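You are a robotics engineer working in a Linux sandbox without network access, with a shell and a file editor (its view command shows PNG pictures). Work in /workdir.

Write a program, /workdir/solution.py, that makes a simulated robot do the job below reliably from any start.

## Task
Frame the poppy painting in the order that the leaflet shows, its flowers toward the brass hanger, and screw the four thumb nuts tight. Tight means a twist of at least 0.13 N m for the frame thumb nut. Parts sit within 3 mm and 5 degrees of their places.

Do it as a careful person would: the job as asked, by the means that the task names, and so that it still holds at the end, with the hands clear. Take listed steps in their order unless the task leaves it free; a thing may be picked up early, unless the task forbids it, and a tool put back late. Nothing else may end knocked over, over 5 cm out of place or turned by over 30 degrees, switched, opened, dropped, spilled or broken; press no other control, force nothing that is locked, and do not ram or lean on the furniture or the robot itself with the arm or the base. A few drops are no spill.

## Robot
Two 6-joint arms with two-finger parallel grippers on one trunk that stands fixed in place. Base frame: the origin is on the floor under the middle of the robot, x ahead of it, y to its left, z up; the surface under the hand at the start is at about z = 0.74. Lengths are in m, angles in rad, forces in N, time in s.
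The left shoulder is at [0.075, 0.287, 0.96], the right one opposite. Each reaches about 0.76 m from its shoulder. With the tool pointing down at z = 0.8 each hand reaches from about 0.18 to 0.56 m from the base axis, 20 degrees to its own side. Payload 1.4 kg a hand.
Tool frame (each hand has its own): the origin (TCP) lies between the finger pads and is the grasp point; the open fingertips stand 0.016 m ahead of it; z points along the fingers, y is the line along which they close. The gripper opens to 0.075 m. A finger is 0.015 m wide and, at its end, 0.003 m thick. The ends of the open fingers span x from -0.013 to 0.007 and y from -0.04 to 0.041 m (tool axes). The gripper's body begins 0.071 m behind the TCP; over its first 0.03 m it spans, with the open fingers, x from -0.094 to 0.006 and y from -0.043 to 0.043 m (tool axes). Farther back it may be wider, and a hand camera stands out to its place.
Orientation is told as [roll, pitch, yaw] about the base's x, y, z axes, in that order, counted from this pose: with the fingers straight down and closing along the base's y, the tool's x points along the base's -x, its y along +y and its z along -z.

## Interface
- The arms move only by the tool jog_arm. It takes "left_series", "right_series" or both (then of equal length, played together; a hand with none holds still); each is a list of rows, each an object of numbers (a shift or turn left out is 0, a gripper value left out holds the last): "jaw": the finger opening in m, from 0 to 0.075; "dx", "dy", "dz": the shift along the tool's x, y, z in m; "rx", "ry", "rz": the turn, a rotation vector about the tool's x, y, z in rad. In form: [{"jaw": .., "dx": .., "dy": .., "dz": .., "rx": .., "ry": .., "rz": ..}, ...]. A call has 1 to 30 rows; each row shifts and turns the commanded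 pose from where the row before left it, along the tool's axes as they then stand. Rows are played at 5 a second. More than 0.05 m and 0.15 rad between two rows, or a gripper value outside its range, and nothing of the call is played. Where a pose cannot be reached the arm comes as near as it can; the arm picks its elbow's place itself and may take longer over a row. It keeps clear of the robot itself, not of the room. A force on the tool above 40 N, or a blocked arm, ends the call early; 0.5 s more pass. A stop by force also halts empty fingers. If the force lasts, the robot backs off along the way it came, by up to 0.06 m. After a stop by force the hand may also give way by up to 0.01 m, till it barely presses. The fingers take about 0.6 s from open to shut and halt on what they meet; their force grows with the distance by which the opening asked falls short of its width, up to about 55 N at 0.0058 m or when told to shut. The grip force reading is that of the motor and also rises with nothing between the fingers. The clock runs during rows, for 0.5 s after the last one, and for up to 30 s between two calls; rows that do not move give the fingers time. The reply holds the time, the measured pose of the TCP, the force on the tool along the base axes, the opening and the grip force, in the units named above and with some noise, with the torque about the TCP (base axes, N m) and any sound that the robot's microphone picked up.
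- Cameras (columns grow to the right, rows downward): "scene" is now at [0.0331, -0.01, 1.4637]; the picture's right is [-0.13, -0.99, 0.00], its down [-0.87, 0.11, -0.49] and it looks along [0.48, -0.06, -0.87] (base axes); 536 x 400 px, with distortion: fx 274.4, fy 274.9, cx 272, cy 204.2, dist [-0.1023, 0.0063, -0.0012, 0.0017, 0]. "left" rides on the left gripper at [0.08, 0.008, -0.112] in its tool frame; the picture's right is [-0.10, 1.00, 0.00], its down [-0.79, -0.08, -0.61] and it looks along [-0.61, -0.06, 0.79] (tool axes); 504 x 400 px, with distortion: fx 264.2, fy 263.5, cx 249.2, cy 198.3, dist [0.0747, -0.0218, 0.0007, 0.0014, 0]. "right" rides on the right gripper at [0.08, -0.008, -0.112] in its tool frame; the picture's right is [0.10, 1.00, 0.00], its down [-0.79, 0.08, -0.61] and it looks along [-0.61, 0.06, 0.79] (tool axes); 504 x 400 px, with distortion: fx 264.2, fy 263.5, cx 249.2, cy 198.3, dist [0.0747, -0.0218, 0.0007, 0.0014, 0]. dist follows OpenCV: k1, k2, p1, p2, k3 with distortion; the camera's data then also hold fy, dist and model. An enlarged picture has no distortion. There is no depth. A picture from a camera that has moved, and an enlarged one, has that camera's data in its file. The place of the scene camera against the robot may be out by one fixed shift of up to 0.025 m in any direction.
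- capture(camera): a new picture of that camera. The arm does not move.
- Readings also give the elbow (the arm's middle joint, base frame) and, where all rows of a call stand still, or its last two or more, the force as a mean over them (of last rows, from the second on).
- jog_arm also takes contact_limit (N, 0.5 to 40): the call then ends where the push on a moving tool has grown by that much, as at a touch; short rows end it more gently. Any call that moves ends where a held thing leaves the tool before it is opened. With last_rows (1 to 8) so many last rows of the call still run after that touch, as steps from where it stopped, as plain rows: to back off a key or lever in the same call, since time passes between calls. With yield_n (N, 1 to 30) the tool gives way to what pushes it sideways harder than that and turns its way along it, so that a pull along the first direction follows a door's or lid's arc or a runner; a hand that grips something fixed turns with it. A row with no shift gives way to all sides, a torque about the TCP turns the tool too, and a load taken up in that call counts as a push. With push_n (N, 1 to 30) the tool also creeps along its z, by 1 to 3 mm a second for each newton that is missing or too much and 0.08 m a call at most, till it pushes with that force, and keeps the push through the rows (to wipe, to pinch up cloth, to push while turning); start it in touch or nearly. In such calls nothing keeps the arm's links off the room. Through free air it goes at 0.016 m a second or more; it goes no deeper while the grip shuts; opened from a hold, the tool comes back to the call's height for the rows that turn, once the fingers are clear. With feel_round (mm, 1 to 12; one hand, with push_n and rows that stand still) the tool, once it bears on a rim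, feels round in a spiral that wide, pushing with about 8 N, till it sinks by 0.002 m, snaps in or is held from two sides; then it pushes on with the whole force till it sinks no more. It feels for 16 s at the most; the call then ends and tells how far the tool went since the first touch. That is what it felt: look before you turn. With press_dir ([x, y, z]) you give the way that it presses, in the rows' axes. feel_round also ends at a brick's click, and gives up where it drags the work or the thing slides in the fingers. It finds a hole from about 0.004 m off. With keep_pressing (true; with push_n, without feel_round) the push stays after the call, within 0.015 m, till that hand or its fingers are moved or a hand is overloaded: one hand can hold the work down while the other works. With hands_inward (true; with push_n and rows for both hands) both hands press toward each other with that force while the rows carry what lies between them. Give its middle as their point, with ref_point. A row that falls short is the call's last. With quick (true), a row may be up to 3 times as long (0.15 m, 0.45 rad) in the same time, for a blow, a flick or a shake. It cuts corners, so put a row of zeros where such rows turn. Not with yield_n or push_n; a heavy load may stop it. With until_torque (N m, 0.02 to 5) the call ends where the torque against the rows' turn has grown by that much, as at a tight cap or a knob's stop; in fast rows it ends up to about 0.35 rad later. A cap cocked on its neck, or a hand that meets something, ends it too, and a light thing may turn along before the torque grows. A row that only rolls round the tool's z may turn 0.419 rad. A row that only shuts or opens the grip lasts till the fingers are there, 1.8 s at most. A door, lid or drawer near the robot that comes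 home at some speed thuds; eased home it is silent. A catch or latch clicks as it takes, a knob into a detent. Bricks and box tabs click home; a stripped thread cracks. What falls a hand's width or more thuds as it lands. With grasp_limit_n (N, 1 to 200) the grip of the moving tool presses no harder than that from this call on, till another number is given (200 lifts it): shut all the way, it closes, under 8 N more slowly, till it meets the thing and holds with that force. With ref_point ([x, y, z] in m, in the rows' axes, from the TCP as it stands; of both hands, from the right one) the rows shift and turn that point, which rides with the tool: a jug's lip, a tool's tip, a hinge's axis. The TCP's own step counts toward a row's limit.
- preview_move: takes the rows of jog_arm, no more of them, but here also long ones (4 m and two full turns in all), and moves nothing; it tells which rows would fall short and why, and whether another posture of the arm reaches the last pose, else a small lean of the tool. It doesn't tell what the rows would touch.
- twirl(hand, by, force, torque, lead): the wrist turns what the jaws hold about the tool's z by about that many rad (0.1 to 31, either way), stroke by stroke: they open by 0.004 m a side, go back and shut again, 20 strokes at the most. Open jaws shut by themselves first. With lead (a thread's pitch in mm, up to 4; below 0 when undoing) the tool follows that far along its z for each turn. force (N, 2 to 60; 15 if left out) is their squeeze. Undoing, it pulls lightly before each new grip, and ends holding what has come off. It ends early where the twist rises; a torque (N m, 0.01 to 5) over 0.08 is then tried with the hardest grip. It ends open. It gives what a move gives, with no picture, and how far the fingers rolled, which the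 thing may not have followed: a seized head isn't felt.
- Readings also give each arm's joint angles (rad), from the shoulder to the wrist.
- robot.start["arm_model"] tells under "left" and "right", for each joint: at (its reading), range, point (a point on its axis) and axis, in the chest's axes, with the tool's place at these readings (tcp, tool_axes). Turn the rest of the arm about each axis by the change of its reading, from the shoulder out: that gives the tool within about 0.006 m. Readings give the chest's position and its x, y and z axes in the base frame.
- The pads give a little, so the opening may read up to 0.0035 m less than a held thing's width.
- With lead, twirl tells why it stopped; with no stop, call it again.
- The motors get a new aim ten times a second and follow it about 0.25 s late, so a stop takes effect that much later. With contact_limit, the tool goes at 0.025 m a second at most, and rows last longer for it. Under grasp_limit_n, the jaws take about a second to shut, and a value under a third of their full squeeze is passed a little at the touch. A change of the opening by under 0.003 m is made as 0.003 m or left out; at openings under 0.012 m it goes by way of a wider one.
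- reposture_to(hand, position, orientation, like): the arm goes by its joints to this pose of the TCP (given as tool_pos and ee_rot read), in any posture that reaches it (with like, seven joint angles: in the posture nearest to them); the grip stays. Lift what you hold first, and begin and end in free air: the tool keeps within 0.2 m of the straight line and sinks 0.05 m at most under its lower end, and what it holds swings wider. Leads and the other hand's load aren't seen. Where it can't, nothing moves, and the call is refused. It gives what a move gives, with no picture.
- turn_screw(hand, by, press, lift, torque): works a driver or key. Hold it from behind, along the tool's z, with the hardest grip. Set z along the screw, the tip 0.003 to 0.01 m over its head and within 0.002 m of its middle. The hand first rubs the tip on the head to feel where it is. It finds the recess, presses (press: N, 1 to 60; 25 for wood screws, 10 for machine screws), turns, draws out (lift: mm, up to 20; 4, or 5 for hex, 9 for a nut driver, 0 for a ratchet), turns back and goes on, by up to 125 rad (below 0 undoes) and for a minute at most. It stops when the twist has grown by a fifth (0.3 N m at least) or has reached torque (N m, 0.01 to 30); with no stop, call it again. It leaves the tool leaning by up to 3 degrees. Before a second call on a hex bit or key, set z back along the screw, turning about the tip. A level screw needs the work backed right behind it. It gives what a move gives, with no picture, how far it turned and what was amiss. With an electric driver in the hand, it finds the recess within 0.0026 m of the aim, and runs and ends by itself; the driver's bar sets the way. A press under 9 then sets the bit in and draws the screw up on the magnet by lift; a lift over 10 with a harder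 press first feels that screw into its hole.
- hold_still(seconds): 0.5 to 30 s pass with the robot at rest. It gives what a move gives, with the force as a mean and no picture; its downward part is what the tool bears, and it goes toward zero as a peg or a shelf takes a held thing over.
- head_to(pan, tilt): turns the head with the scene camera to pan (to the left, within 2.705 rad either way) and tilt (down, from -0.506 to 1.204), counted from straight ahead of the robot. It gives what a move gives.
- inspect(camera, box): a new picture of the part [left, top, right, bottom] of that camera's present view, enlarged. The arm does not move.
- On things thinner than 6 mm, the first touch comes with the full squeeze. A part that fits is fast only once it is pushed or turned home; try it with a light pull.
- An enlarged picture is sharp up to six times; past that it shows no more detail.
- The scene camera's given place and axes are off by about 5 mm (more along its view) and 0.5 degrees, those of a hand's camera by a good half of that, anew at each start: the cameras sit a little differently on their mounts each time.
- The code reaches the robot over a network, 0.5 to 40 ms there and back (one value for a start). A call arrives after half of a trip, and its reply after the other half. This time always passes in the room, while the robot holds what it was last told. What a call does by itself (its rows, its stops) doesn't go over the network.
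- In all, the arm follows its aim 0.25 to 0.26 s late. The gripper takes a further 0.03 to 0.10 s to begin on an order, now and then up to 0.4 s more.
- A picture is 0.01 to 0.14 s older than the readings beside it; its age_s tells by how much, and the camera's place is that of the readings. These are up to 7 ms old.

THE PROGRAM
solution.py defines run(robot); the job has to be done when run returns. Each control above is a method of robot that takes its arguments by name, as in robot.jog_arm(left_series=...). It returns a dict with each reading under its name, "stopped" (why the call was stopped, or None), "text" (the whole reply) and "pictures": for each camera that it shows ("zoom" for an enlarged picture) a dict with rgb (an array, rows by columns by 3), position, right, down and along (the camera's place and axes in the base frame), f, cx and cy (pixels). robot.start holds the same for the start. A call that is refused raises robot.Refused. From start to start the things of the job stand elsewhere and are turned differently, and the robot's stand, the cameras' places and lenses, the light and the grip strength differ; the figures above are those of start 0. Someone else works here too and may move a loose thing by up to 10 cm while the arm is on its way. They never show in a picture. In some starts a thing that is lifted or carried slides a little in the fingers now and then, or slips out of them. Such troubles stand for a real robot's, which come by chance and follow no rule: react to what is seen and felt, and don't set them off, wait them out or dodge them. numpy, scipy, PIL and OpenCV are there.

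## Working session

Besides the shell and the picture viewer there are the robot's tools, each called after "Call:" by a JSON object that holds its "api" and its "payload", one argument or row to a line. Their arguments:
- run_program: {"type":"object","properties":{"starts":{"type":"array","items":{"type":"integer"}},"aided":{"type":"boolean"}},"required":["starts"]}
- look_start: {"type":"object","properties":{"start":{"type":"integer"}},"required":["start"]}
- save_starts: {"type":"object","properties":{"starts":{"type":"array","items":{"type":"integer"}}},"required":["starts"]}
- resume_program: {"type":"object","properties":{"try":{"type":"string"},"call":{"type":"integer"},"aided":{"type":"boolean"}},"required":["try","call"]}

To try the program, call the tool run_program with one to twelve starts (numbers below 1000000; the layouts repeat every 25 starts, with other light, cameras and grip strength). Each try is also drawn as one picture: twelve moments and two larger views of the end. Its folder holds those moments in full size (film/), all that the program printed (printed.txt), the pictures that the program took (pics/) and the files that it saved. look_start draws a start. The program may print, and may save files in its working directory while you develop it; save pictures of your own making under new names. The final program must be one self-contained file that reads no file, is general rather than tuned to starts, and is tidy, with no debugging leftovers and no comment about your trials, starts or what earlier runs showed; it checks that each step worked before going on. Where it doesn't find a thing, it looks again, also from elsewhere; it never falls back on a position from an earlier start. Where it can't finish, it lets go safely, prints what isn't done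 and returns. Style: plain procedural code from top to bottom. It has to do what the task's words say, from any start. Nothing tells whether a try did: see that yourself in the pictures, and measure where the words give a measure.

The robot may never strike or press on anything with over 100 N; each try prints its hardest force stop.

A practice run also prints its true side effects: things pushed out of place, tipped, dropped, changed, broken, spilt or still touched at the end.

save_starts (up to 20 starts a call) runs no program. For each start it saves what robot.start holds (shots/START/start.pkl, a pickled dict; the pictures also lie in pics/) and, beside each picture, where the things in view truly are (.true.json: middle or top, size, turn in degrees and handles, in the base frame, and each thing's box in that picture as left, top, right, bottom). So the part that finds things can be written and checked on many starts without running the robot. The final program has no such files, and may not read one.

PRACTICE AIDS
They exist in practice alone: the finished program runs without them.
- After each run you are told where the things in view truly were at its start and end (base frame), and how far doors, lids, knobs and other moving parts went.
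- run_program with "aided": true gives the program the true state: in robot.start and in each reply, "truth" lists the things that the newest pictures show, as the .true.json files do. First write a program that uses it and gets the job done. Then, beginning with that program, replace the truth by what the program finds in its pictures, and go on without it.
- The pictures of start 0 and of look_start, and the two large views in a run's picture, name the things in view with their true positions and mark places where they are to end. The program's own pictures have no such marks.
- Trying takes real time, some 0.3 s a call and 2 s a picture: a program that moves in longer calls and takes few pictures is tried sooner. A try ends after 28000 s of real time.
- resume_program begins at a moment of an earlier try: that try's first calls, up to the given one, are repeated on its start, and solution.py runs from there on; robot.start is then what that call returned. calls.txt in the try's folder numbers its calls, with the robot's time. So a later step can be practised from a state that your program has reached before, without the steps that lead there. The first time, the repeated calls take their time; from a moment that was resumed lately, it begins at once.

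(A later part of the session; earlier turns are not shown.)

```bash
cd /workdir/dev && cat vis.py
```

```text
# ---------------------------------------------------------------- the parts
# Each part has x along its long side and its origin in the middle of its underside.

COLOURS = {
    'table': (165, 148, 104), 'board': (152, 112, 58), 'walnut': (88, 54, 37), 'red': (170, 48, 40),
    'cream': (205, 197, 165), 'gilt': (188, 138, 28), 'rail': (175, 130, 80), 'brass': (172, 122, 28),
    'glass': (88, 132, 102), 'glazed red': (100, 66, 54), 'glazed cream': (132, 124, 97), 'unsure': (165, 148, 104)}
PAINT = {name: i for i, name in enumerate(COLOURS)}
LOG_COLOUR = np.log(np.array(list(COLOURS.values()), float))

SHEET_X, SHEET_Y = 0.075, 0.055
FRAME_X, FRAME_Y, FRAME_H = 0.096, 0.076, 0.012
WINDOW_X, WINDOW_Y = 0.068, 0.048
FLOOR_H, WALL_H, WALL_W, GAP_X, GAP_Y = 0.008, 0.023, 0.02, 0.022, 0.019
FRAME_TOP = WALL_H + FRAME_H
STUD_X, STUD_Y, STUD_R, STUD_H = 0.085, 0.065, 0.0025, 0.045
REST_H = 0.014
NUT_R, NUT_H, COLLAR_H, HOLE_R = 0.011, 0.013, 0.003, 0.0029
BORDER = {'red': (0.021, 0.020), 'cream': (0.017, 0.016), 'gilt': (0.011, 0.011)}
THICK = {'painting': 0.003, 'red': 0.003, 'cream': 0.003, 'gilt': 0.003, 'pane': 0.002}
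CORNERS = [(1, 1), (-1, 1), (-1, -1), (1, -1)]
SQUARE = np.array([[i, j, 0.0] for i, j in CORNERS])


def block(x0, x1, y0, y1, z0, z1, top, side=None):
    return [min(x0, x1), min(y0, y1), z0, max(x0, x1), max(y0, y1), z1, PAINT[top], PAINT[side or top]]


def ring(a, b, c, d, h, top, side=None):
    return ([block(-a, a, s * d, s * b, 0, h, top, side) for s in (1, -1)]
            + [block(s * c, s * a, -d, d, 0, h, top, side) for s in (1, -1)])


def shape_of(kind):
    """Blocks and upright rods (x, y, radius, foot, top, paint) that make up a part."""
    blocks, rods = [], []
    if kind == 'back':
        blocks = [block(-FRAME_X, FRAME_X, -FRAME_Y, FRAME_Y, 0, FLOOR_H, 'board', 'unsure'),
                  block(-0.012, 0.012, FRAME_Y, FRAME_Y + 0.024, 0, 0.002, 'unsure')]
        for i, j in CORNERS:
            blocks.append(block(i * GAP_X, i * FRAME_X, j * (FRAME_Y - WALL_W), j * FRAME_Y, FLOOR_H, WALL_H, 'walnut'))
            blocks.append(block(i * (FRAME_X - WALL_W), i * FRAME_X, j * GAP_Y, j * FRAME_Y, FLOOR_H, WALL_H, 'walnut'))
            rods.append([i * STUD_X, j * STUD_Y, STUD_R, WALL_H, STUD_H - 0.0018, PAINT['brass']])
    elif kind == 'frame':
        blocks = ring(FRAME_X, FRAME_Y, WINDOW_X, WINDOW_Y, FRAME_H, 'walnut')
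    elif kind == 'painting':
        blocks = [block(-SHEET_X, SHEET_X, -SHEET_Y, SHEET_Y, 0, THICK[kind], 'cream', 'table')]
    elif kind == 'pane':
        blocks = ring(SHEET_X, SHEET_Y, SHEET_X - 0.0015, SHEET_Y - 0.0015, THICK[kind], 'glass')
    elif kind in BORDER:
        blocks = ring(SHEET_X, SHEET_Y, SHEET_X - BORDER[kind][0], SHEET_Y - BORDER[kind][1], THICK[kind], kind,
                      'table')
    elif kind == 'rest':
        blocks = [block(s * 0.027, s * 0.043, -0.053, 0.053, 0, REST_H, 'rail') for s in (1, -1)]
        blocks.append(block(-0.027, 0.027, -0.008, 0.008, 0, 0.006, 'rail'))
    elif kind == 'nut':
        rods = [[0, 0, NUT_R, COLLAR_H, NUT_H, PAINT['brass']], [0, 0, 0.0075, 0, COLLAR_H, PAINT['unsure']]]
    return np.array(blocks).reshape(-1, 8), np.array(rods).reshape(-1, 6)


def part(kind, T):
    """A part at a pose. Its filling is what lies in it: that hides things, but its outline is not looked for."""
    blocks, rods = shape_of(kind)
    return {'kind': kind, 'T': T, 'blocks': blocks, 'rods': rods, 'filling': []}


def box(T, *sides):
    return dict(part('box', T), blocks=np.array([block(*sides, 'unsure')]))


# ---------------------------------------------------------------- pictures

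GAMMA = 2.2


def view_of(picture):
    """A picture with its camera's pose as a matrix."""
    axes = np.column_stack([picture['right'], picture['down'], picture['along']])
    return {'rgb': np.asarray(picture['rgb'], np.float32), 'T': pose(picture['position'], turn(turn_of(axes))),
            'f': np.array([picture['f'], picture.get('fy', picture['f'])]),
            'c': np.array([picture['cx'], picture['cy']]), 'dist': picture.get('dist'), 'blind': None}


def bend(view, xy):
    if view['dist'] is None:
        return xy
    k1, k2, p1, p2, k3 = view['dist']
    x, y = xy[..., 0], xy[..., 1]
    r = np.minimum(x * x + y * y, 2.2)
    s = 1 + k1 * r + k2 * r * r + k3 * r ** 3
    return np.stack([x * s + 2 * p1 * x * y + p2 * (r + 2 * x * x), y * s + p1 * (r + 2 * y * y) + 2 * p2 * x * y], -1)


def project(view, X):
    d = apply(inv(view['T']), X)
    return bend(view, d[..., :2] / np.maximum(d[..., 2:], 1e-3)) * view['f'] + view['c']


def rays(view, uv):
    seen = (np.asarray(uv, float) - view['c']) / view['f']
    xy = seen
    for _ in range(0 if view['dist'] is None else 10):
        xy = xy + seen - bend(view, xy)
    d = np.concatenate([xy, np.ones_like(xy[..., :1])], -1) @ view['T'][:3, :3].T
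    return d / norm(d, axis=-1, keepdims=True)


def on_level(view, uv, z):
    d, eye = rays(view, uv), view['T'][:3, 3]
    return eye + d * ((z - eye[2]) / d[..., 2:])


def in_view(view, uv, margin=0):
    size = np.array(view['rgb'].shape[1::-1])
    return ((uv >= margin) & (uv <= size - 1 - margin)).all(-1)


def sample(image, uv):
    maps = np.asarray(uv, np.float32).reshape(uv.shape[0], -1, 2)
    out = cv2.remap(image, maps, None, cv2.INTER_LINEAR, borderMode=cv2.BORDER_REPLICATE)
    return out.reshape(uv.shape[:-1] + image.shape[2:])


def trace(things, eye, d):
    """Distance and paint of the first surface along each ray."""
    far = np.where(d[:, 2] < -1e-6, (TABLE - eye[2]) / np.minimum(d[:, 2], -1e-6), 9.0)
    paint = np.full(len(d), PAINT['table'])
    for thing in things:
        o, v = apply(inv(thing['T']), eye), d @ thing['T'][:3, :3] + 1e-12
        for b in list(thing['blocks']) + thing['filling']:
            t0, t1 = (b[:3] - o) / v, (b[3:6] - o) / v
            enter = np.minimum(t0, t1)
            t = enter.max(1)
            hit = (t <= np.maximum(t0, t1).min(1)) & (t > 0) & (t < far)
            far = np.where(hit, t, far)
            paint = np.where(hit, np.where(enter.argmax(1) == 2, b[6], b[7]), paint)
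        for x, y, r, z0, z1, colour in thing['rods']:
            a, e = (v[:, :2] ** 2).sum(1), o[:2] - [x, y]
            mid = -(v[:, :2] @ e) / a
            square = mid ** 2 - (e @ e - r * r) / a
            half = np.sqrt(np.maximum(square, 0))
            t0, t1 = (z0 - o[2]) / v[:, 2], (z1 - o[2]) / v[:, 2]
            t = np.maximum(mid - half, np.minimum(t0, t1))
            hit = (square > 0) & (t <= np.minimum(mid + half, np.maximum(t0, t1))) & (t > 0) & (t < far)
            far, paint = np.where(hit, t, far), np.where(hit, colour, paint)
    return far, paint.astype(int)


def edge_points(thing, eye, step):
    """Points on all edges of a part, and the edges' directions, in the part's own axes."""
    points, along = [], []

    def line(a, b):
        n = max(1, int(norm(b - a) / step))
        points.append(a + (b - a) * ((np.arange(n) + 0.5) / n)[:, None])
        along.append(np.tile((b - a) / norm(b - a), (n, 1)))

    for b in thing['blocks']:
        for k in range(3):
            if b[3 + k] - b[k] < 0.004:
                continue
            for i in (0, 3):
                for j in (0, 3):
                    a = b[:3].copy()
                    a[(k + 1) % 3], a[(k + 2) % 3] = b[(k + 1) % 3 + i], b[(k + 2) % 3 + j]
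                    line(a, a + np.eye(3)[k] * (b[3 + k] - b[k]))
    o = apply(inv(thing['T']), eye)
    for x, y, r, z0, z1, _ in thing['rods']:
        a = np.linspace(0, 2 * np.pi, max(12, int(4 * np.pi * r / step)), endpoint=False)
        for z in (z0, z1) if z1 - z0 > 0.001 else (z1,):
            points.append(np.column_stack([x + r * np.cos(a), y + r * np.sin(a), z + 0 * a]))
            along.append(np.column_stack([-np.sin(a), np.cos(a), 0 * a]))
        reach = np.hypot(o[0] - x, o[1] - y)
        if z1 - z0 > 0.001 and reach > r:
            for s in (1, -1):
                a = np.arctan2(o[1] - y, o[0] - x) + s * np.arccos(r / reach)
                foot = np.array([x + r * np.cos(a), y + r * np.sin(a), z0])
                line(foot, foot + UP * (z1 - z0))
    return np.vstack(points), np.vstack(along)


def outline(view, movers, others, spacing=5.0):
    """The visible edges between unlike colours: points, picture normals and expected colour steps."""
    eye = view['T'][:3, 3]
    X, tangent = [], []
    for thing in movers:
        step = spacing * max(norm(thing['T'][:3, 3] - eye), 0.1) / view['f'][0]
        points, along = edge_points(thing, eye, max(step, 0.0008))
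        X.append(apply(thing['T'], points))
        tangent.append(along @ thing['T'][:3, :3].T)
    X, tangent = np.vstack(X), np.vstack(tangent)
    uv = project(view, X)
    t = project(view, X + 1e-4 * tangent) - uv
    depth = (X - eye) @ view['T'][:3, 2]
    keep = in_view(view, uv, -25) & (depth > 0.03) & (norm(t, axis=1) * depth > 0.3e-4 * view['f'][0])
    X, uv, t, depth = X[keep], uv[keep], t[keep], depth[keep]
    n = t[:, ::-1] * [1, -1] / norm(t, axis=1, keepdims=True)
    things, distance = movers + others, norm(X - eye, axis=1)
    far0, paint0 = trace(things, eye, rays(view, uv - 0.15 * n))
    far1, paint1 = trace(things, eye, rays(view, uv + 0.15 * n))
    step = LOG_COLOUR[paint1] - LOG_COLOUR[paint0]
    keep = (np.abs(np.minimum(far0, far1) - distance) < 0.001 + depth / view['f'][0]) & (norm(step, axis=1) > 0.3)
    keep &= (paint0 != PAINT['unsure']) & (paint1 != PAINT['unsure'])
    return X[keep], n[keep], step[keep]


def likeness(change, step):
    """How well changes of log colour match the expected steps. Shadows count little at coloured edges."""
    hue = norm(step - step.mean(-1, keepdims=True), axis=-1, keepdims=True)
    drop = np.where(hue > 0.6 * np.abs(step.sum(-1, keepdims=True)) / 3 ** 0.5, 0.85, 0.0)
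    step, change = step - drop * step.mean(-1, keepdims=True), change - drop * change.mean(-1, keepdims=True)
    size = norm(step, axis=-1)
    signal = (change * step).sum(-1) / size
    stray = np.sqrt(np.maximum((change ** 2).sum(-1) - signal ** 2, 0))
    return np.clip((signal - stray) / np.minimum(size, 1.0), 0, None)


def find_edges(view, X, n, step, reach):
    """Offset of the best matching edge from each point, its strength, and whether the point can be seen."""
    offsets = np.arange(-reach - 3, reach + 4)
    line = project(view, X)[:, None] + offsets[:, None] * n[:, None]
    side = n[:, None, ::-1] * [1, -1]
    colour = sum(sample(view['rgb'], line + k * side) for k in (-1, 0, 1)) / 3 + 4
    usable = in_view(view, line, 1)
    if view['blind'] is not None:
        usable &= sample(view['blind'], line) < 0.1
    usable = usable[:, 5:-1] & usable[:, 1:-5] & usable[:, 3:-3]
    wide = likeness(np.log(colour[:, 5:-1] / colour[:, 1:-5]), step[:, None]) * usable
    narrow = likeness(np.log(colour[:, 4:-2] / colour[:, 2:-4]), step[:, None])
    offsets = offsets[3:-3]
    best = (np.minimum(wide, 0.8) * np.sqrt(narrow) * np.exp(-0.7 * (offsets / reach) ** 2)).argmax(1)
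    rows = np.arange(len(X))
    light = (colour[rows[:, None], best[:, None] + np.arange(7)] / 100) ** GAMMA
    rise = np.diff(light, axis=1)
    whole = rise[:, 1:5].sum(1)
    weights = np.maximum(np.einsum('nkc,nc->nk', rise, whole), 0) * [0.3, 1, 1, 1, 1, 0.3]
    weights = (weights / (weights.max(1, keepdims=True) + 1e-12)) ** 2 + 1e-9
    found = offsets[best] + weights @ (np.arange(6) - 2.5) / weights.sum(1)
    return found, wide[rows, best], usable[:, reach]


def pixel_slopes(view, X, n):
    """How each point's picture moves along its normal when the point shifts."""
    uv = project(view, X)
    return np.column_stack([((project(view, X + 1e-5 * e) - uv) * n).sum(1) / 1e-5 for e in np.eye(3)])


def align(views, movers, others, pivot, spread, reaches=(8, 5, 3, 2, 2)):
    """The rigid motion about a pivot that lays the movers' outline on the pictures.

    spread gives how far each of the six parts of the motion may be expected to go. Returns the motion,
    the share of the outline that was found, the number of points found and the motion's covariance.
    """
    prior = np.diag(1 / np.asarray(spread, float) ** 2) if np.ndim(spread) == 1 else np.linalg.inv(spread)
    x, share, count, information = np.zeros(6), 0.0, 0, prior
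    for reach in reaches:
        motion = about(pivot, turn(x[3:]), x[:3])
        moved = [dict(thing, T=motion @ thing['T']) for thing in movers]
        J, offset, weight, seen, scale = [], [], [], [], []
        for view in views:
            X, n, step = outline(view, moved, others)
            if len(X):
                found, strength, usable = find_edges(view, X, n, step, reach)
                g = pixel_slopes(view, X, n)
                J.append(np.hstack([g, np.cross(X - pivot - x[:3], g)]))
                offset.append(found)
                weight.append(np.minimum(strength, 0.7) / 0.7 * (strength > 0.2))
                seen.append(usable)
                scale.append(np.full(len(X), max(1.0, view['f'][0] / 900)))
        if not J:
            break
        J, offset, weight, seen, scale = map(np.concatenate, (J, offset, weight, seen, scale))
        dx = np.zeros(6)
        for width in (reach, 0.6 * reach, 0.4 * reach, 0.3 * reach, 0.3 * reach):
            w = weight / (1 + ((offset - J @ dx) / (width * scale)) ** 2) ** 2 / scale ** 2
            information = J.T @ (J * w[:, None]) + prior
            dx = np.linalg.solve(information, J.T @ (w * offset) - prior @ x)
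        good = (weight > 0) & (np.abs(offset - J @ dx) < 0.9 * scale)
        share, count = (good & seen).sum() / max(seen.sum(), 1), int(good.sum())
        x = np.r_[x[:3] + dx[:3], turn_of(turn(dx[3:]) @ turn(x[3:]))]
    return about(pivot, turn(x[3:]), x[:3]), share, count, np.linalg.inv(information)


def best_motion(view, movers, others, pivot, motions, blur):
    """Out of many rigid motions (rows of shift and turn), the one whose outline fits the picture best."""
    X, n, step = outline(view, movers, others)
    if len(X) < 8:
        return np.eye(4), 0.0
    pick = np.unique(np.linspace(0, len(X) - 1, 220).astype(int))
    X, n, step = X[pick] - pivot, n[pick], step[pick]
    image = np.log(cv2.GaussianBlur(view['rgb'], (0, 0), blur / 2) + 4)
    scores = []
    for chunk in np.array_split(motions, len(motions) // 1500 + 1):
        R = Rotation.from_rotvec(chunk[:, 3:]).as_matrix()
        uv = project(view, X @ R.transpose(0, 2, 1) + pivot + chunk[:, None, :3])
        change = sample(image, uv + blur * n) - sample(image, uv - blur * n)
        strength = np.minimum(likeness(change, step) / 0.7, 1) * in_view(view, uv)
        if view['blind'] is not None:
            strength *= sample(view['blind'], uv + blur * n) + sample(view['blind'], uv - blur * n) < 0.5
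        scores.append(strength.mean(1))
    scores = np.concatenate(scores)
    best = motions[scores.argmax()]
    return about(pivot, turn(best[3:]), best[:3]), scores.max()


def lattice(*spans):
    """All combinations of six (extent, step) ranges."""
    axes = [np.arange(-int(extent / step), int(extent / step) + 1) * step for extent, step in spans]
    return np.stack(np.meshgrid(*axes, indexing='ij'), -1).reshape(-1, len(spans))


def find_disc(view, T, radius, reach):
    """The middle of a disc that differs from what lies round it, sought in the level plane of T, and its contrast."""
    step, half = radius / 14, int((reach + 1.5 * radius) / radius * 14)
    a, b = np.meshgrid(*[np.arange(-half, half + 1) * step] * 2)
    image = np.log(sample(view['rgb'], project(view, apply(T, np.stack([a, b, 0 * a], -1)))) + 6)
    i, j = np.meshgrid(*[np.arange(-18, 19)] * 2)
    r, sector = np.hypot(i, j) - 14, (np.arctan2(j, i) % (2 * np.pi) / (np.pi / 4)).astype(int)
    band = -r * np.exp(-r * r / 3.0)
    steps = []
    for k in range(8):
        inside, outside = np.maximum(band, 0) * (sector == k), np.maximum(-band, 0) * (sector == k)
        steps.append(norm(cv2.filter2D(image, -1, inside / inside.sum() - outside / outside.sum()), axis=2))
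    score = np.sqrt(steps).mean(0) ** 2 * (np.hypot(a, b) <= reach)
    peak = np.maximum(score - 0.85 * score.max(), 0)
    k = np.unravel_index(score.argmax(), score.shape)
    peak *= np.hypot(a - a[k], b - b[k]) < 4 * step
    return apply(T, [(peak * a).sum() / peak.sum(), (peak * b).sum() / peak.sum(), 0]), score.max()


def find_brass(view, top, reach):
    """Roughly where a nut's top is, from the most nut-like patch of brass near where it is expected."""
    half, middle = int((reach + 0.018) / 0.0005), top - 0.005 * UP
    a, b = np.mgrid[-half:half + 1, -half:half + 1] * 0.0005
    across = np.dstack([a, b]) @ np.linalg.svd([middle - view['T'][:3, 3]])[2][1:]
    r, g, blue = np.moveaxis(np.log(sample(view['rgb'], project(view, middle + across)) + 6), -1, 0)
    brass = g - blue - np.maximum(r - g - 0.4, 0)
    radius = np.hypot(*np.mgrid[-36:37, -36:37]) * 0.0005
    inside, outside = radius < NUT_R, (radius > NUT_R + 0.002) & (radius < 0.018)
    score = cv2.filter2D(brass, -1, inside / inside.sum() - outside / outside.sum()) - 0.3 * (np.hypot(a, b) / reach) ** 4
    return top + across.reshape(-1, 3)[score.argmax()]


def find_pin(view, foot, radius, height, reach):
    """The level shift of a brass pin with a chamfered tip from where it is expected, and how clearly it shows."""
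    a = np.linspace(0, 2 * np.pi, 24)
    circle = np.column_stack([np.cos(a), np.sin(a), 0 * a])
    top = project(view, foot + height * UP)
    size = np.ptp(project(view, foot + radius * circle)[:, 0])
    half = int(3 * size)

    def shape(wider, low):
        rings = [(radius + wider, low), (radius + wider, height - 0.0018), (radius - 0.0009 + wider, height + wider / 2)]
        uv = np.vstack([project(view, foot + r * circle + z * UP) for r, z in rings]) - top + half
        mask = np.zeros((2 * half + 1,) * 2, np.uint8)
        return cv2.fillConvexPoly(mask, cv2.convexHull((uv * 16).astype(np.int32)), 255, cv2.LINE_AA, 4) / 255

    inside = shape(0, 0.4 * height)
    outside = np.maximum(shape(0.0012, 0.5 * height) - shape(0, -height), 0)
    colour = np.clip(view['rgb'], 0, 255).astype(np.uint8)
    change = np.log(colour + 6.0) - np.log(cv2.medianBlur(colour, 2 * int(2 * size) + 1) + 6.0)
    brassy = np.clip(np.maximum(change[..., 0], 0) + np.maximum(change[..., 0] - change[..., 2], 0), 0, 0.7) / 0.7
    fit = cv2.filter2D(brassy, -1, inside / inside.sum() - outside / outside.sum())
    shifts = lattice((reach, 0.0001), (reach, 0.0001), (0, 1))
    score = sample(fit.astype(np.float32), project(view, foot + height * UP + shifts))
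    return shifts[score.argmax()], score.max()


def find_nut(view, top, reach):
    """The middle of a nut's top, from its hole and, for the distance, the width of its rim; and how clearly it shows."""
    eye = view['T'][:3, 3]
    hole, contrast = find_disc(view, pose(top), HOLE_R, reach)
    a = np.linspace(0, 2 * np.pi, 360, endpoint=False)
    spokes = np.column_stack([np.cos(a), np.sin(a), 0 * a]) @ rz(np.arctan2(*(hole - eye)[1::-1])).T
    r = np.arange(0.008, 0.014, 0.00005)
    image = np.log(sample(view['rgb'], project(view, hole + r[:, None, None] * spokes)) + 25)
    edge, r = norm(image[4:] - image[:-4], axis=2), r[2:-2]
    edge /= edge.max(0) + 0.08
    waves = np.column_stack([a * 0 + 1, np.cos(a), np.sin(a), 1 + np.cos(2 * a), np.sin(2 * a)])
    rim = np.full(len(a), r[np.convolve((edge ** 2).mean(1), np.hanning(25), 'same').argmax()])
    for width in (0.0012, 0.0008, 0.0008):
        near = edge ** 4 * (np.abs(r[:, None] - rim) < width) + 1e-9
        weight = np.minimum(near.max(0) ** 0.25, 0.6)
        fit = np.linalg.lstsq(waves * weight[:, None], r @ near / near.sum(0) * weight, rcond=None)[0]
        rim = waves @ fit
    middle = hole + fit[1] * spokes[0] + fit[2] * spokes[90]
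    return eye + (middle - eye) * NUT_R / fit[0], min(contrast, 1.0) * (weight > 0.45).mean() #C
```

```bash
cd /workdir/dev && cat act.py find.py
```

```text
# ---------------------------------------------------------------- going about

PARK = {'left': pose([0.21, 0.35, 1.0], tool_axes(0.3, 0.25)), 'right': pose([0.19, -0.47, 1.0], tool_axes(-0.9, 0.25))}


def obstacles(but=()):
    return scenery(but) + W.room


def corners_of(name):
    boxes = solids(W.parts[name])
    return np.array(list(itertools.product(*zip(boxes[:, :3].min(0), boxes[:, 3:].max(0)))))


def place_of(name):
    return W.parts[name]['T'][:3, 3]


def bearing(hand, point):
    return np.arctan2(*(point - shoulder(hand))[1::-1])


def reach_to(hand, points):
    return norm((points - shoulder(hand))[..., :2], axis=-1)


def way_to(hand, T):
    """A swing by the joints to a pose, raised on the way as far as hand and load need to pass over things."""
    arm = W.arms[hand]
    start, end = arm.goal, joints_for(hand, T)[0]
    rough = [forward(hand, start + (end - start) * s) for s in np.linspace(0, 1, 9)]
    length = sum(max(norm(gap(a, b)[:3]), 0.33 * norm(gap(a, b)[3:])) for a, b in zip(rough, rough[1:]))
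    share = np.linspace(0, 1, int(length / (0.025 if arm.load else 0.035)) + 4)
    eased = 0.5 * share + 0.5 * share ** 2 * (3 - 2 * share)
    poses = np.array([modelled(hand, start + (end - start) * s, 0, arm.model) for s in eased])
    points = hand_points(arm.jaw)
    things = obstacles(arm.load[:1] if arm.load else ()) + [dict(STAND, T=shifted(base_error(hand, arm.model), [0.01, 0, 0]))]
    if arm.load:
        low, high = corners_of(arm.load[0])[[0, -1]]
        spread = np.stack(np.meshgrid(*[np.linspace(a, b, n) for a, b, n in zip(low, high, (11, 9, 2))]), -1)
        points = np.vstack([points, apply(arm.load[1], spread.reshape(-1, 3))])
    X = apply_each(poses, points)
    lifts = np.arange(0, 0.16, 0.015)
    room = np.array([np.minimum(distance(X + lift * UP, things), X[..., 2] + lift - TABLE - 0.015).min(1) for lift in lifts])
    wanted = np.minimum(0.018, np.interp(share, [0, 0.25, 0.75, 1], [room[0, 0], 0.018, 0.018, room[0, -1]]))
    lift = lifts[np.minimum(room - wanted + 0.001, 0).argmax(0)]
    lift = np.array([(lift - 0.015 * np.abs(np.arange(len(lift)) - k)).max() for k in range(len(lift))])
    path = [joints_for(hand, shifted(P, up * UP))[0] for P, up in zip(poses, lift)]
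    path += [joints_for(hand, shifted(T, up * UP))[0] for up in np.arange(lift[-1] - 0.015, -0.001, -0.015)]
    trail('travel', hand, T[:3, 3] * 1000, lift=lift.max(), room=(room - wanted).max(0).min(), margin=joints_for(hand, T)[1])
    return path


def travel(hand, T, jaw=None):
    arm = W.arms[hand]
    arm.fix = np.eye(4)
    for _ in range(2):
        if arm.adrift:
            renew_aim(hand)
        stop = follow(hand, way_to(hand, T), jaw)
        if stop != 'out of reach':
            break
    if stop:
        raise Setback(f'the {hand} arm was stopped on its way')
    take_up_miss(hand, 0.6)


def rise(hand, height, step=0.012):
    line(hand, shifted(intended(hand), height * UP), step)


def park(hand, aside=0.0):
    """Take a hand out of the scene camera's way. One that holds something only turns aside."""
    arm, T = W.arms[hand], tool(hand)
    if arm.load:
        angle = (0.45 if hand == 'left' else -0.6) * abs(aside) - 0.6 * (hand == 'right') - bearing(hand, T[:3, 3])
        travel(hand, about(shoulder(hand), rz(angle), max(0.86 - T[2, 3], 0) * UP) @ T)
    elif aside or not arm.parked:
        travel(hand, about(shoulder(hand), rz(SIDE[hand] * aside)) @ PARK[hand], OPEN)
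        arm.parked = not aside


def use(hand):
    park('left' if hand == 'right' else 'right')
    W.last = hand


def hand_views(hand, views):
    return [dict(view, T=tool(hand) @ W.arms[hand].camera) for view in views]


def fit_part(thing, views, others, spread, reaches, pivot=(0, 0, 0)):
    """Lay a part's outline on the pictures. spread holds how far it may move along and about its own axes.

    Returns its pose, the share of the outline that was found and the number of points found.
    """
    axes = np.kron(np.eye(2), thing['T'][:3, :3])
    covariance = axes @ np.diag(np.maximum(spread, 1e-5) ** 2) @ axes.T
    motion, share, count, _ = align(views, [thing], others, apply(thing['T'], pivot), covariance, reaches)
    return motion @ thing['T'], share, count


def refit(name, views, spread, reaches=(8, 5, 3, 2), pivot=(0, 0, 0)):
    """Correct a part's pose by the pictures. Returns whether they show it."""
    thing = W.parts[name]
    T, share, count = fit_part(thing, views, scenery([name]), spread, reaches, pivot)
    trail('refit', name, gap(thing['T'], T) * 1000, share=share, count=count, views=views, things=([dict(thing, T=T)], scenery([name])))
    if share > 0.4 and count > 20:
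        thing['T'] = T
    return share > 0.4 and count > 20


def sight(hand, name):
    """Look with a hand's camera, and make the hand's pose agree with a part's."""
    view = capture(hand)
    locate(hand, [view], [name])
    return hand_views(hand, [view])[0]


def first_sight(hand, name):
    """After a journey, find the hand's pose among all parts and make sure that this one is still there."""
    view = capture(hand)
    if not locate(hand, [view], wide=0.045, study=True):
        locate(hand, [view])
    refit(name, hand_views(hand, [view]), [0.005, 0.005, 0, 0, 0, 0.04], (12, 8, 5, 3))
    if not (locate(hand, [view], [name]) or locate(hand, [view], [name], wide=0.04)):
        raise Setback(f'the {name} is not where it was')
    return hand_views(hand, [view])[0]


def hold(hand, name):
    W.arms[hand].load = (name, inv(tool(hand)) @ W.parts[name]['T'])


def grasp(hand, width, force):
    """Shut the fingers on something of this width."""
    arm = W.arms[hand]
    set_jaw(hand, 0.0, 6, grasp_limit_n=force)
    arm.taken = tool(hand)
    trail('jaw', arm.jaw, width, _T['last'][hand + '_grip_force'])
    if not -0.004 < arm.jaw - width < 0.003:
        raise Setback('the fingers did not close on the part')


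def grip_border(hand, name, T, width, force):
    """Come down over a border, to the tool pose T in the part's axes, and take hold of it."""
    def over(height=0.014):
        return shifted(W.parts[name]['T'] @ T, height * UP)

    use(hand)
    travel(hand, over(0.045), width + 0.01)
    first_sight(hand, name)
    settle(hand, over, 0.02 * UP, lambda: norm(miss_of(hand, over())[:2]) < 0.002, lambda: sight(hand, name), 3)
    line(hand, over(0), 0.004)
    trail('at grip', miss_of(hand, over(0)) * 1000)
    grasp(hand, width, force)
    hold(hand, name)

# ---------------------------------------------------------------- finding the parts on the table

CELL = 0.002
GRID = np.stack(np.meshgrid(np.arange(0.13, 0.9, CELL), np.arange(-0.66, 0.62, CELL), indexing='ij'), -1)


def from_above(views, z):
    """The table seen from above at a height: the log of each cell's colour over the bare table's."""
    X = np.dstack([GRID, np.full(GRID.shape[:2], z)])
    image, best = np.zeros(X.shape, np.float32), np.zeros(X.shape[:2])
    for view in views:
        uv, size = project(view, X), np.array(view['rgb'].shape[1::-1])
        merit = view['f'][0] * np.clip(np.minimum(uv, size - 1 - uv).min(-1), 0, 30)
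        colour = np.log(sample(cv2.GaussianBlur(view['rgb'], (0, 0), 0.6), uv) + 4)
        both = (merit > 0) & (best > 0) & (image[..., 1] > 4.2)
        if both.any():
            colour += np.median((image - colour)[both], 0)
        image, best = np.where((merit > best)[..., None], colour, image), np.maximum(best, merit)
    x, y = GRID[..., 0] - 0.5, GRID[..., 1]
    waves = np.stack([1 + 0 * x, x, y, x * x, x * y, y * y], -1)
    middle = (np.abs(x) < 0.25) & (np.abs(y) < 0.42)
    table = np.median(image[middle], 0)
    for limit in (0.25, 0.16, 0.12):
        change = image - table
        bare = (np.abs(change.mean(-1)) < limit) & (np.ptp(change, axis=-1) < limit) & (np.abs(y) < 0.55) & (x < 0.35)
        table = waves @ np.linalg.lstsq(waves[bare][::7], image[bare][::7], rcond=None)[0]
    return (image - table).astype(np.float32)


def evidence(image):
    """How much each cell looks like each material, from 0 to 1."""
    r, g, b = np.moveaxis(image, -1, 0)
    green = g - r - cv2.medianBlur(g - r, 5)
    return {'red': ramp(r - g, 0.55, 0.85), 'yellow': ramp(g - b, 0.45, 0.8), 'blue': ramp(b - r, 0.8, 1.2),
            'white': ramp(b, -0.05, 0.15) * ramp(b - r, 0.05, 0.14),
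            'walnut': ramp(-g, 0.45, 0.75) * ramp(r - g, 0.05, 0.2) * ramp(g - r, -0.8, -0.6),
            'green': ramp(green, 0.02, 0.1) * ramp(g - r, 0.02, 0.1)}


def cells_in(T, cells=GRID):
    """The sizes of the x and the y of cells, in a part's axes."""
    return np.moveaxis(np.abs((cells - T[:2, 3]) @ T[:2, :2]), -1, 0)


def pattern(kind, yaw):
    """Weights that sum a part's material where it should be, less where it should not."""
    half = int((0.03 if kind == 'nut' else 0.135) / CELL)
    x, y = cells_in(pose(R=rz(yaw)), (np.stack(np.mgrid[-half:half + 1, -half:half + 1], -1)) * CELL)
    large = kind in ('frame', 'back')
    depth = np.minimum((FRAME_X if large else SHEET_X) - x, (FRAME_Y if large else SHEET_Y) - y)
    width = {'frame': 0.028, 'back': WALL_W, 'pane': 0.003, 'painting': 0.02}.get(kind) or BORDER.get(kind, [1])[0]
    if kind == 'nut':
        depth = NUT_R - np.hypot(x, y)
    on = (depth > -0.001) & (depth < width)
    outside, inside = (depth < -0.004) & (depth > -0.012), (depth > width + 0.004) & (depth < width + 0.018)
    if kind == 'back':
        gaps = (x < GAP_X) | (y < GAP_Y)
        on, inside = on & ~gaps, (depth > 0) & ((x < GAP_X - 0.005) | (y < GAP_Y - 0.005)) & (depth < width)
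    if kind == 'painting':
        on, inside = depth > 0, inside & False
    return (on / on.sum() - 0.7 * outside / outside.sum() - 0.7 * inside / max(inside.sum(), 1)).astype(np.float32)


def covered(T, half_x, half_y):
    x, y = cells_in(T)
    return (x < half_x) & (y < half_y)


MATERIAL = {'frame': 'walnut', 'back': 'walnut', 'red': 'red', 'gilt': 'yellow', 'cream': 'white', 'painting': 'white',
            'pane': 'green', 'nut': 'yellow'}


def spot(kind, maps, z, allowed=True):
    """The pose at which a part's pattern fits best, and how well, from 0 to 1."""
    best = (0.0, pose())
    for yaw in [0.0] if kind == 'nut' else np.radians(np.arange(0, 180, 2 if kind == 'pane' else 4)):
        score = cv2.filter2D(maps[MATERIAL[kind]], -1, pattern(kind, yaw), borderType=cv2.BORDER_CONSTANT) * allowed
        k = np.unravel_index(score.argmax(), score.shape)
        if score[k] > best[0]:
            best = (score[k], flat(*GRID[k], z, yaw))
    return best


def upright(kind, T, maps, image):
    """The pose turned so that its y points to the hanger or the flowers, and how clearly that shows."""
    if kind == 'back':
        tabs = [maps['yellow'][covered(T @ pose([0, s * (FRAME_Y + 0.014), 0]), 0.014, 0.014)].mean() for s in (1, -1)]
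        lead = (tabs[0] - tabs[1]) / 0.15
        if kind in W.parts:
            lead += 0.6 * np.sign(W.parts[kind]['T'][:3, 0] @ T[:3, 0])
    else:
        inside = covered(T, SHEET_X - 0.008, SHEET_Y - 0.008)
        r, g, b = (image[inside] - np.median(image[inside], 0)).T
        y = (GRID[inside] - T[:2, 3]) @ T[:2, 1]
        lead = np.subtract(*[np.average(y, weights=w + 1e-6) for w in (ramp(r - g, 0.2, 0.5), ramp(g - (r + b) / 2, 0.03, 0.1) * (g > r))]) / 0.008
    return T @ flat(0, 0, 0, np.pi * (lead < 0)), abs(lead)


def footprint(name, margin):
    low, high = corners_of(name)[[0, -1]]
    return covered(W.parts[name]['T'] @ pose((low + high) / 2), *(high - low)[:2] / 2 + margin)


def find_room(maps, free):
    """What the arms keep clear of: the side wall, the leaflet and other people's things."""
    widest = max(apply(W.parts[n]['T'], corners_of(n))[:, 1].max() for n in W.parts)
    room = W.room[:2]
    if not room:
        paper = cv2.morphologyEx(((maps['white'] > 0.5) & free).astype(np.uint8), cv2.MORPH_CLOSE, np.ones((9, 9)))
        paper = cv2.morphologyEx(paper, cv2.MORPH_OPEN, np.ones((7, 45)))
        foot = np.where(paper * (GRID[..., 0] > 0.5) * (np.abs(GRID[..., 1]) < 0.42), GRID[..., 0], 0.9).min(0)
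        x, y = foot.min(), GRID[0, foot < foot.min() + 0.04, 1]
        room = [box(pose(), -0.3, 1, max(0.43, widest + 0.02), 1, 0.7, 1.5),
                box(pose([x - 0.003, 0, TABLE], ry(0.45)), 0, 0.1, y.min() - 0.01, y.max() + 0.01, 0, 0.3)]
    free &= (GRID[..., 0] < room[1]['T'][0, 3]) | (GRID[..., 1] < room[1]['blocks'][0, 1])
    bright = cv2.dilate(((maps['red'] + maps['blue'] > 0.5) & free).astype(np.uint8), np.ones((3, 3)))
    count, labels = cv2.connectedComponents(bright)
    for k in range(1, count):
        middle, size, angle = cv2.minAreaRect(GRID[labels == k].astype(np.float32))
        if min(size) > 0.018:
            a, b = np.array(size) / 2 + 0.02 * np.eye(2)[np.argmax(size)]
            room.append(box(flat(*middle, TABLE, np.radians(angle)), -a, a, -b, b, 0, 0.022))
    return room


def views_of(name, views):
    """The enlarged views that show most of a part."""
    X = apply(W.parts[name]['T'], corners_of(name))
    shown = np.array([in_view(view, project(view, X), 4).mean() for view in views])
    return [views[k] for k in np.argsort(-shown)[:1 if shown.max() == 1 else 3] if shown[k] > 0] or views


def level_scene(views):
    """Correct the scene camera's height and tilt until the parts, by their apparent sizes, lie on the table."""
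    middle, rows, heights = np.array([0.45, 0.0, TABLE]), list(np.diag([0.1, 0.25, 0.25])), [0.0] * 3
    for name in ['back'] + LAYERS:
        thing = W.parts[name]
        motion, share, _, _ = align(views_of(name, views), [thing], scenery([name]), thing['T'][:3, 3],
                                    [0.02, 0.02, 0.02, 1e-5, 1e-5, 0.04], (10, 6, 3, 2))
        place = (motion @ thing['T'])[:3, 3]
        rows.append(share * np.r_[1, place[:2] - middle[:2]])
        heights.append(share * (place[2] - thing['T'][2, 3]))
    up, slope_x, slope_y = np.linalg.lstsq(np.array(rows), heights, rcond=None)[0]
    trail('level', np.array(heights[3:]) * 1000, np.array([up, slope_x, slope_y]) * 1000)
    before, after = W.scene['T'], inv(about(middle, turn([slope_y, -slope_x, 0]), up * UP)) @ W.scene['T']
    for thing in scenery():
        uv = project(dict(W.scene, T=before), thing['T'][:3, 3])
        thing['T'] = pose(on_level(dict(W.scene, T=after), uv, thing['T'][2, 3]), thing['T'][:3, :3])
    for view in views + [W.scene]:
        view['T'] = after
    W.scene_fix = W.scene_fix @ inv(before) @ after


def on_back(name):
    return {name, 'back'} <= set(W.parts) and norm((place_of(name) - place_of('back'))[:2]) < 0.06


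def find_parts(views):
    """Place the back and the layers that wait on the table. Returns the names of those that did not show."""
    image, missing = from_above([W.scene] + views, TABLE + REST_H + 0.003), []
    maps, free = evidence(image), GRID[..., 0] < 0.78
    names = [n for n in ('frame', 'back', 'red', 'gilt', 'cream', 'painting', 'pane') if n not in W.laid + held()
             and not (n != 'back' and on_back(n))]
    for name in names:
        framed = name == 'back' and 'frame' not in names + held()
        score, T = spot('frame' if framed else name, maps, TABLE + REST_H * (name in THICK), free)
        if name in ('back', 'painting'):
            T, lead = upright(name, T, maps, image)
            score *= lead > 0.5
        trail('spot', name, T[:2, 3] * 1000, np.degrees(yaw_of(T)), score=score)
        if score > (0.2 if name == 'pane' else 0.45):
            W.parts.setdefault(name, part(name, T))['T'] = T
            free &= ~footprint(name, 0.03)
        else:
            missing.append(name)
    if not (missing or 'pane rest' in W.parts):
        level_scene(views)
        level_scene(views)
    for name in names:
        if name not in missing:
            refit(name, views_of(name, views), [0.004, 0.004, 0, 0, 0, 0.03])
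        if name in THICK and not missing:
            W.parts.setdefault(name + ' rest', part('rest', shifted(W.parts[name]['T'], -REST_H * UP)))
    return missing


def find_nuts(views):
    """Place the loose nuts, and what else stands about. Returns the names of the nuts that did not show."""
    for name in [n for n in W.parts if W.parts[n]['kind'] == 'nut' and n not in held()]:
        del W.parts[name]
    maps = evidence(from_above([W.scene] + views, TABLE + 0.009))
    free = ~np.any([footprint(n, 0.008) for n in W.parts if W.parts[n]['kind'] != 'rest'], 0)
    W.room = find_room(maps, free)
    names = [f'nut {k}' for k in range(4) if f'nut {k}' not in W.laid + held()]
    for name in names:
        score, T = spot('nut', maps, TABLE, free)
        trail('spot nut', T[:2, 3] * 1000, score=score)
        if score > 0.4:
            W.parts[name] = part('nut', T)
            free &= ~footprint(name, 0.008)
            refit(name, views_of(name, views), [0.003, 0.003, 0, 0, 0, 0], (5, 3, 2))
    return [name for name in names if name not in W.parts]


def survey():
    """Find everything in the scene camera's pictures. If something does not show, look from elsewhere."""
    for aside, pan, tilt in ((0, -0.1, 1.04), (0.12, -0.3, 1.15), (-0.35, 0.1, 0.95), (0, -0.1, 1.04)):
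        for hand in SIDE:
            park(hand, aside)
        W.robot.head_to(pan=pan, tilt=tilt)
        W.scene = view_of(W.robot.capture(camera='scene')['pictures']['scene'])
        W.scene['T'] = W.scene['T'] @ W.scene_fix
        views = [enlarge('scene', [x, y, TABLE + 0.01] + SQUARE * [0.18, 0.19, 0])
                 for x in (0.34, 0.66) for y in (0.29, -0.08, -0.45)]
        missing = find_parts(views) or find_nuts(views)
        trail('SURVEY', missing, views=[W.scene], things=(scenery(), []))
        if not missing:
            return
    raise Setback('cannot find the ' + ', the '.join(missing))
```

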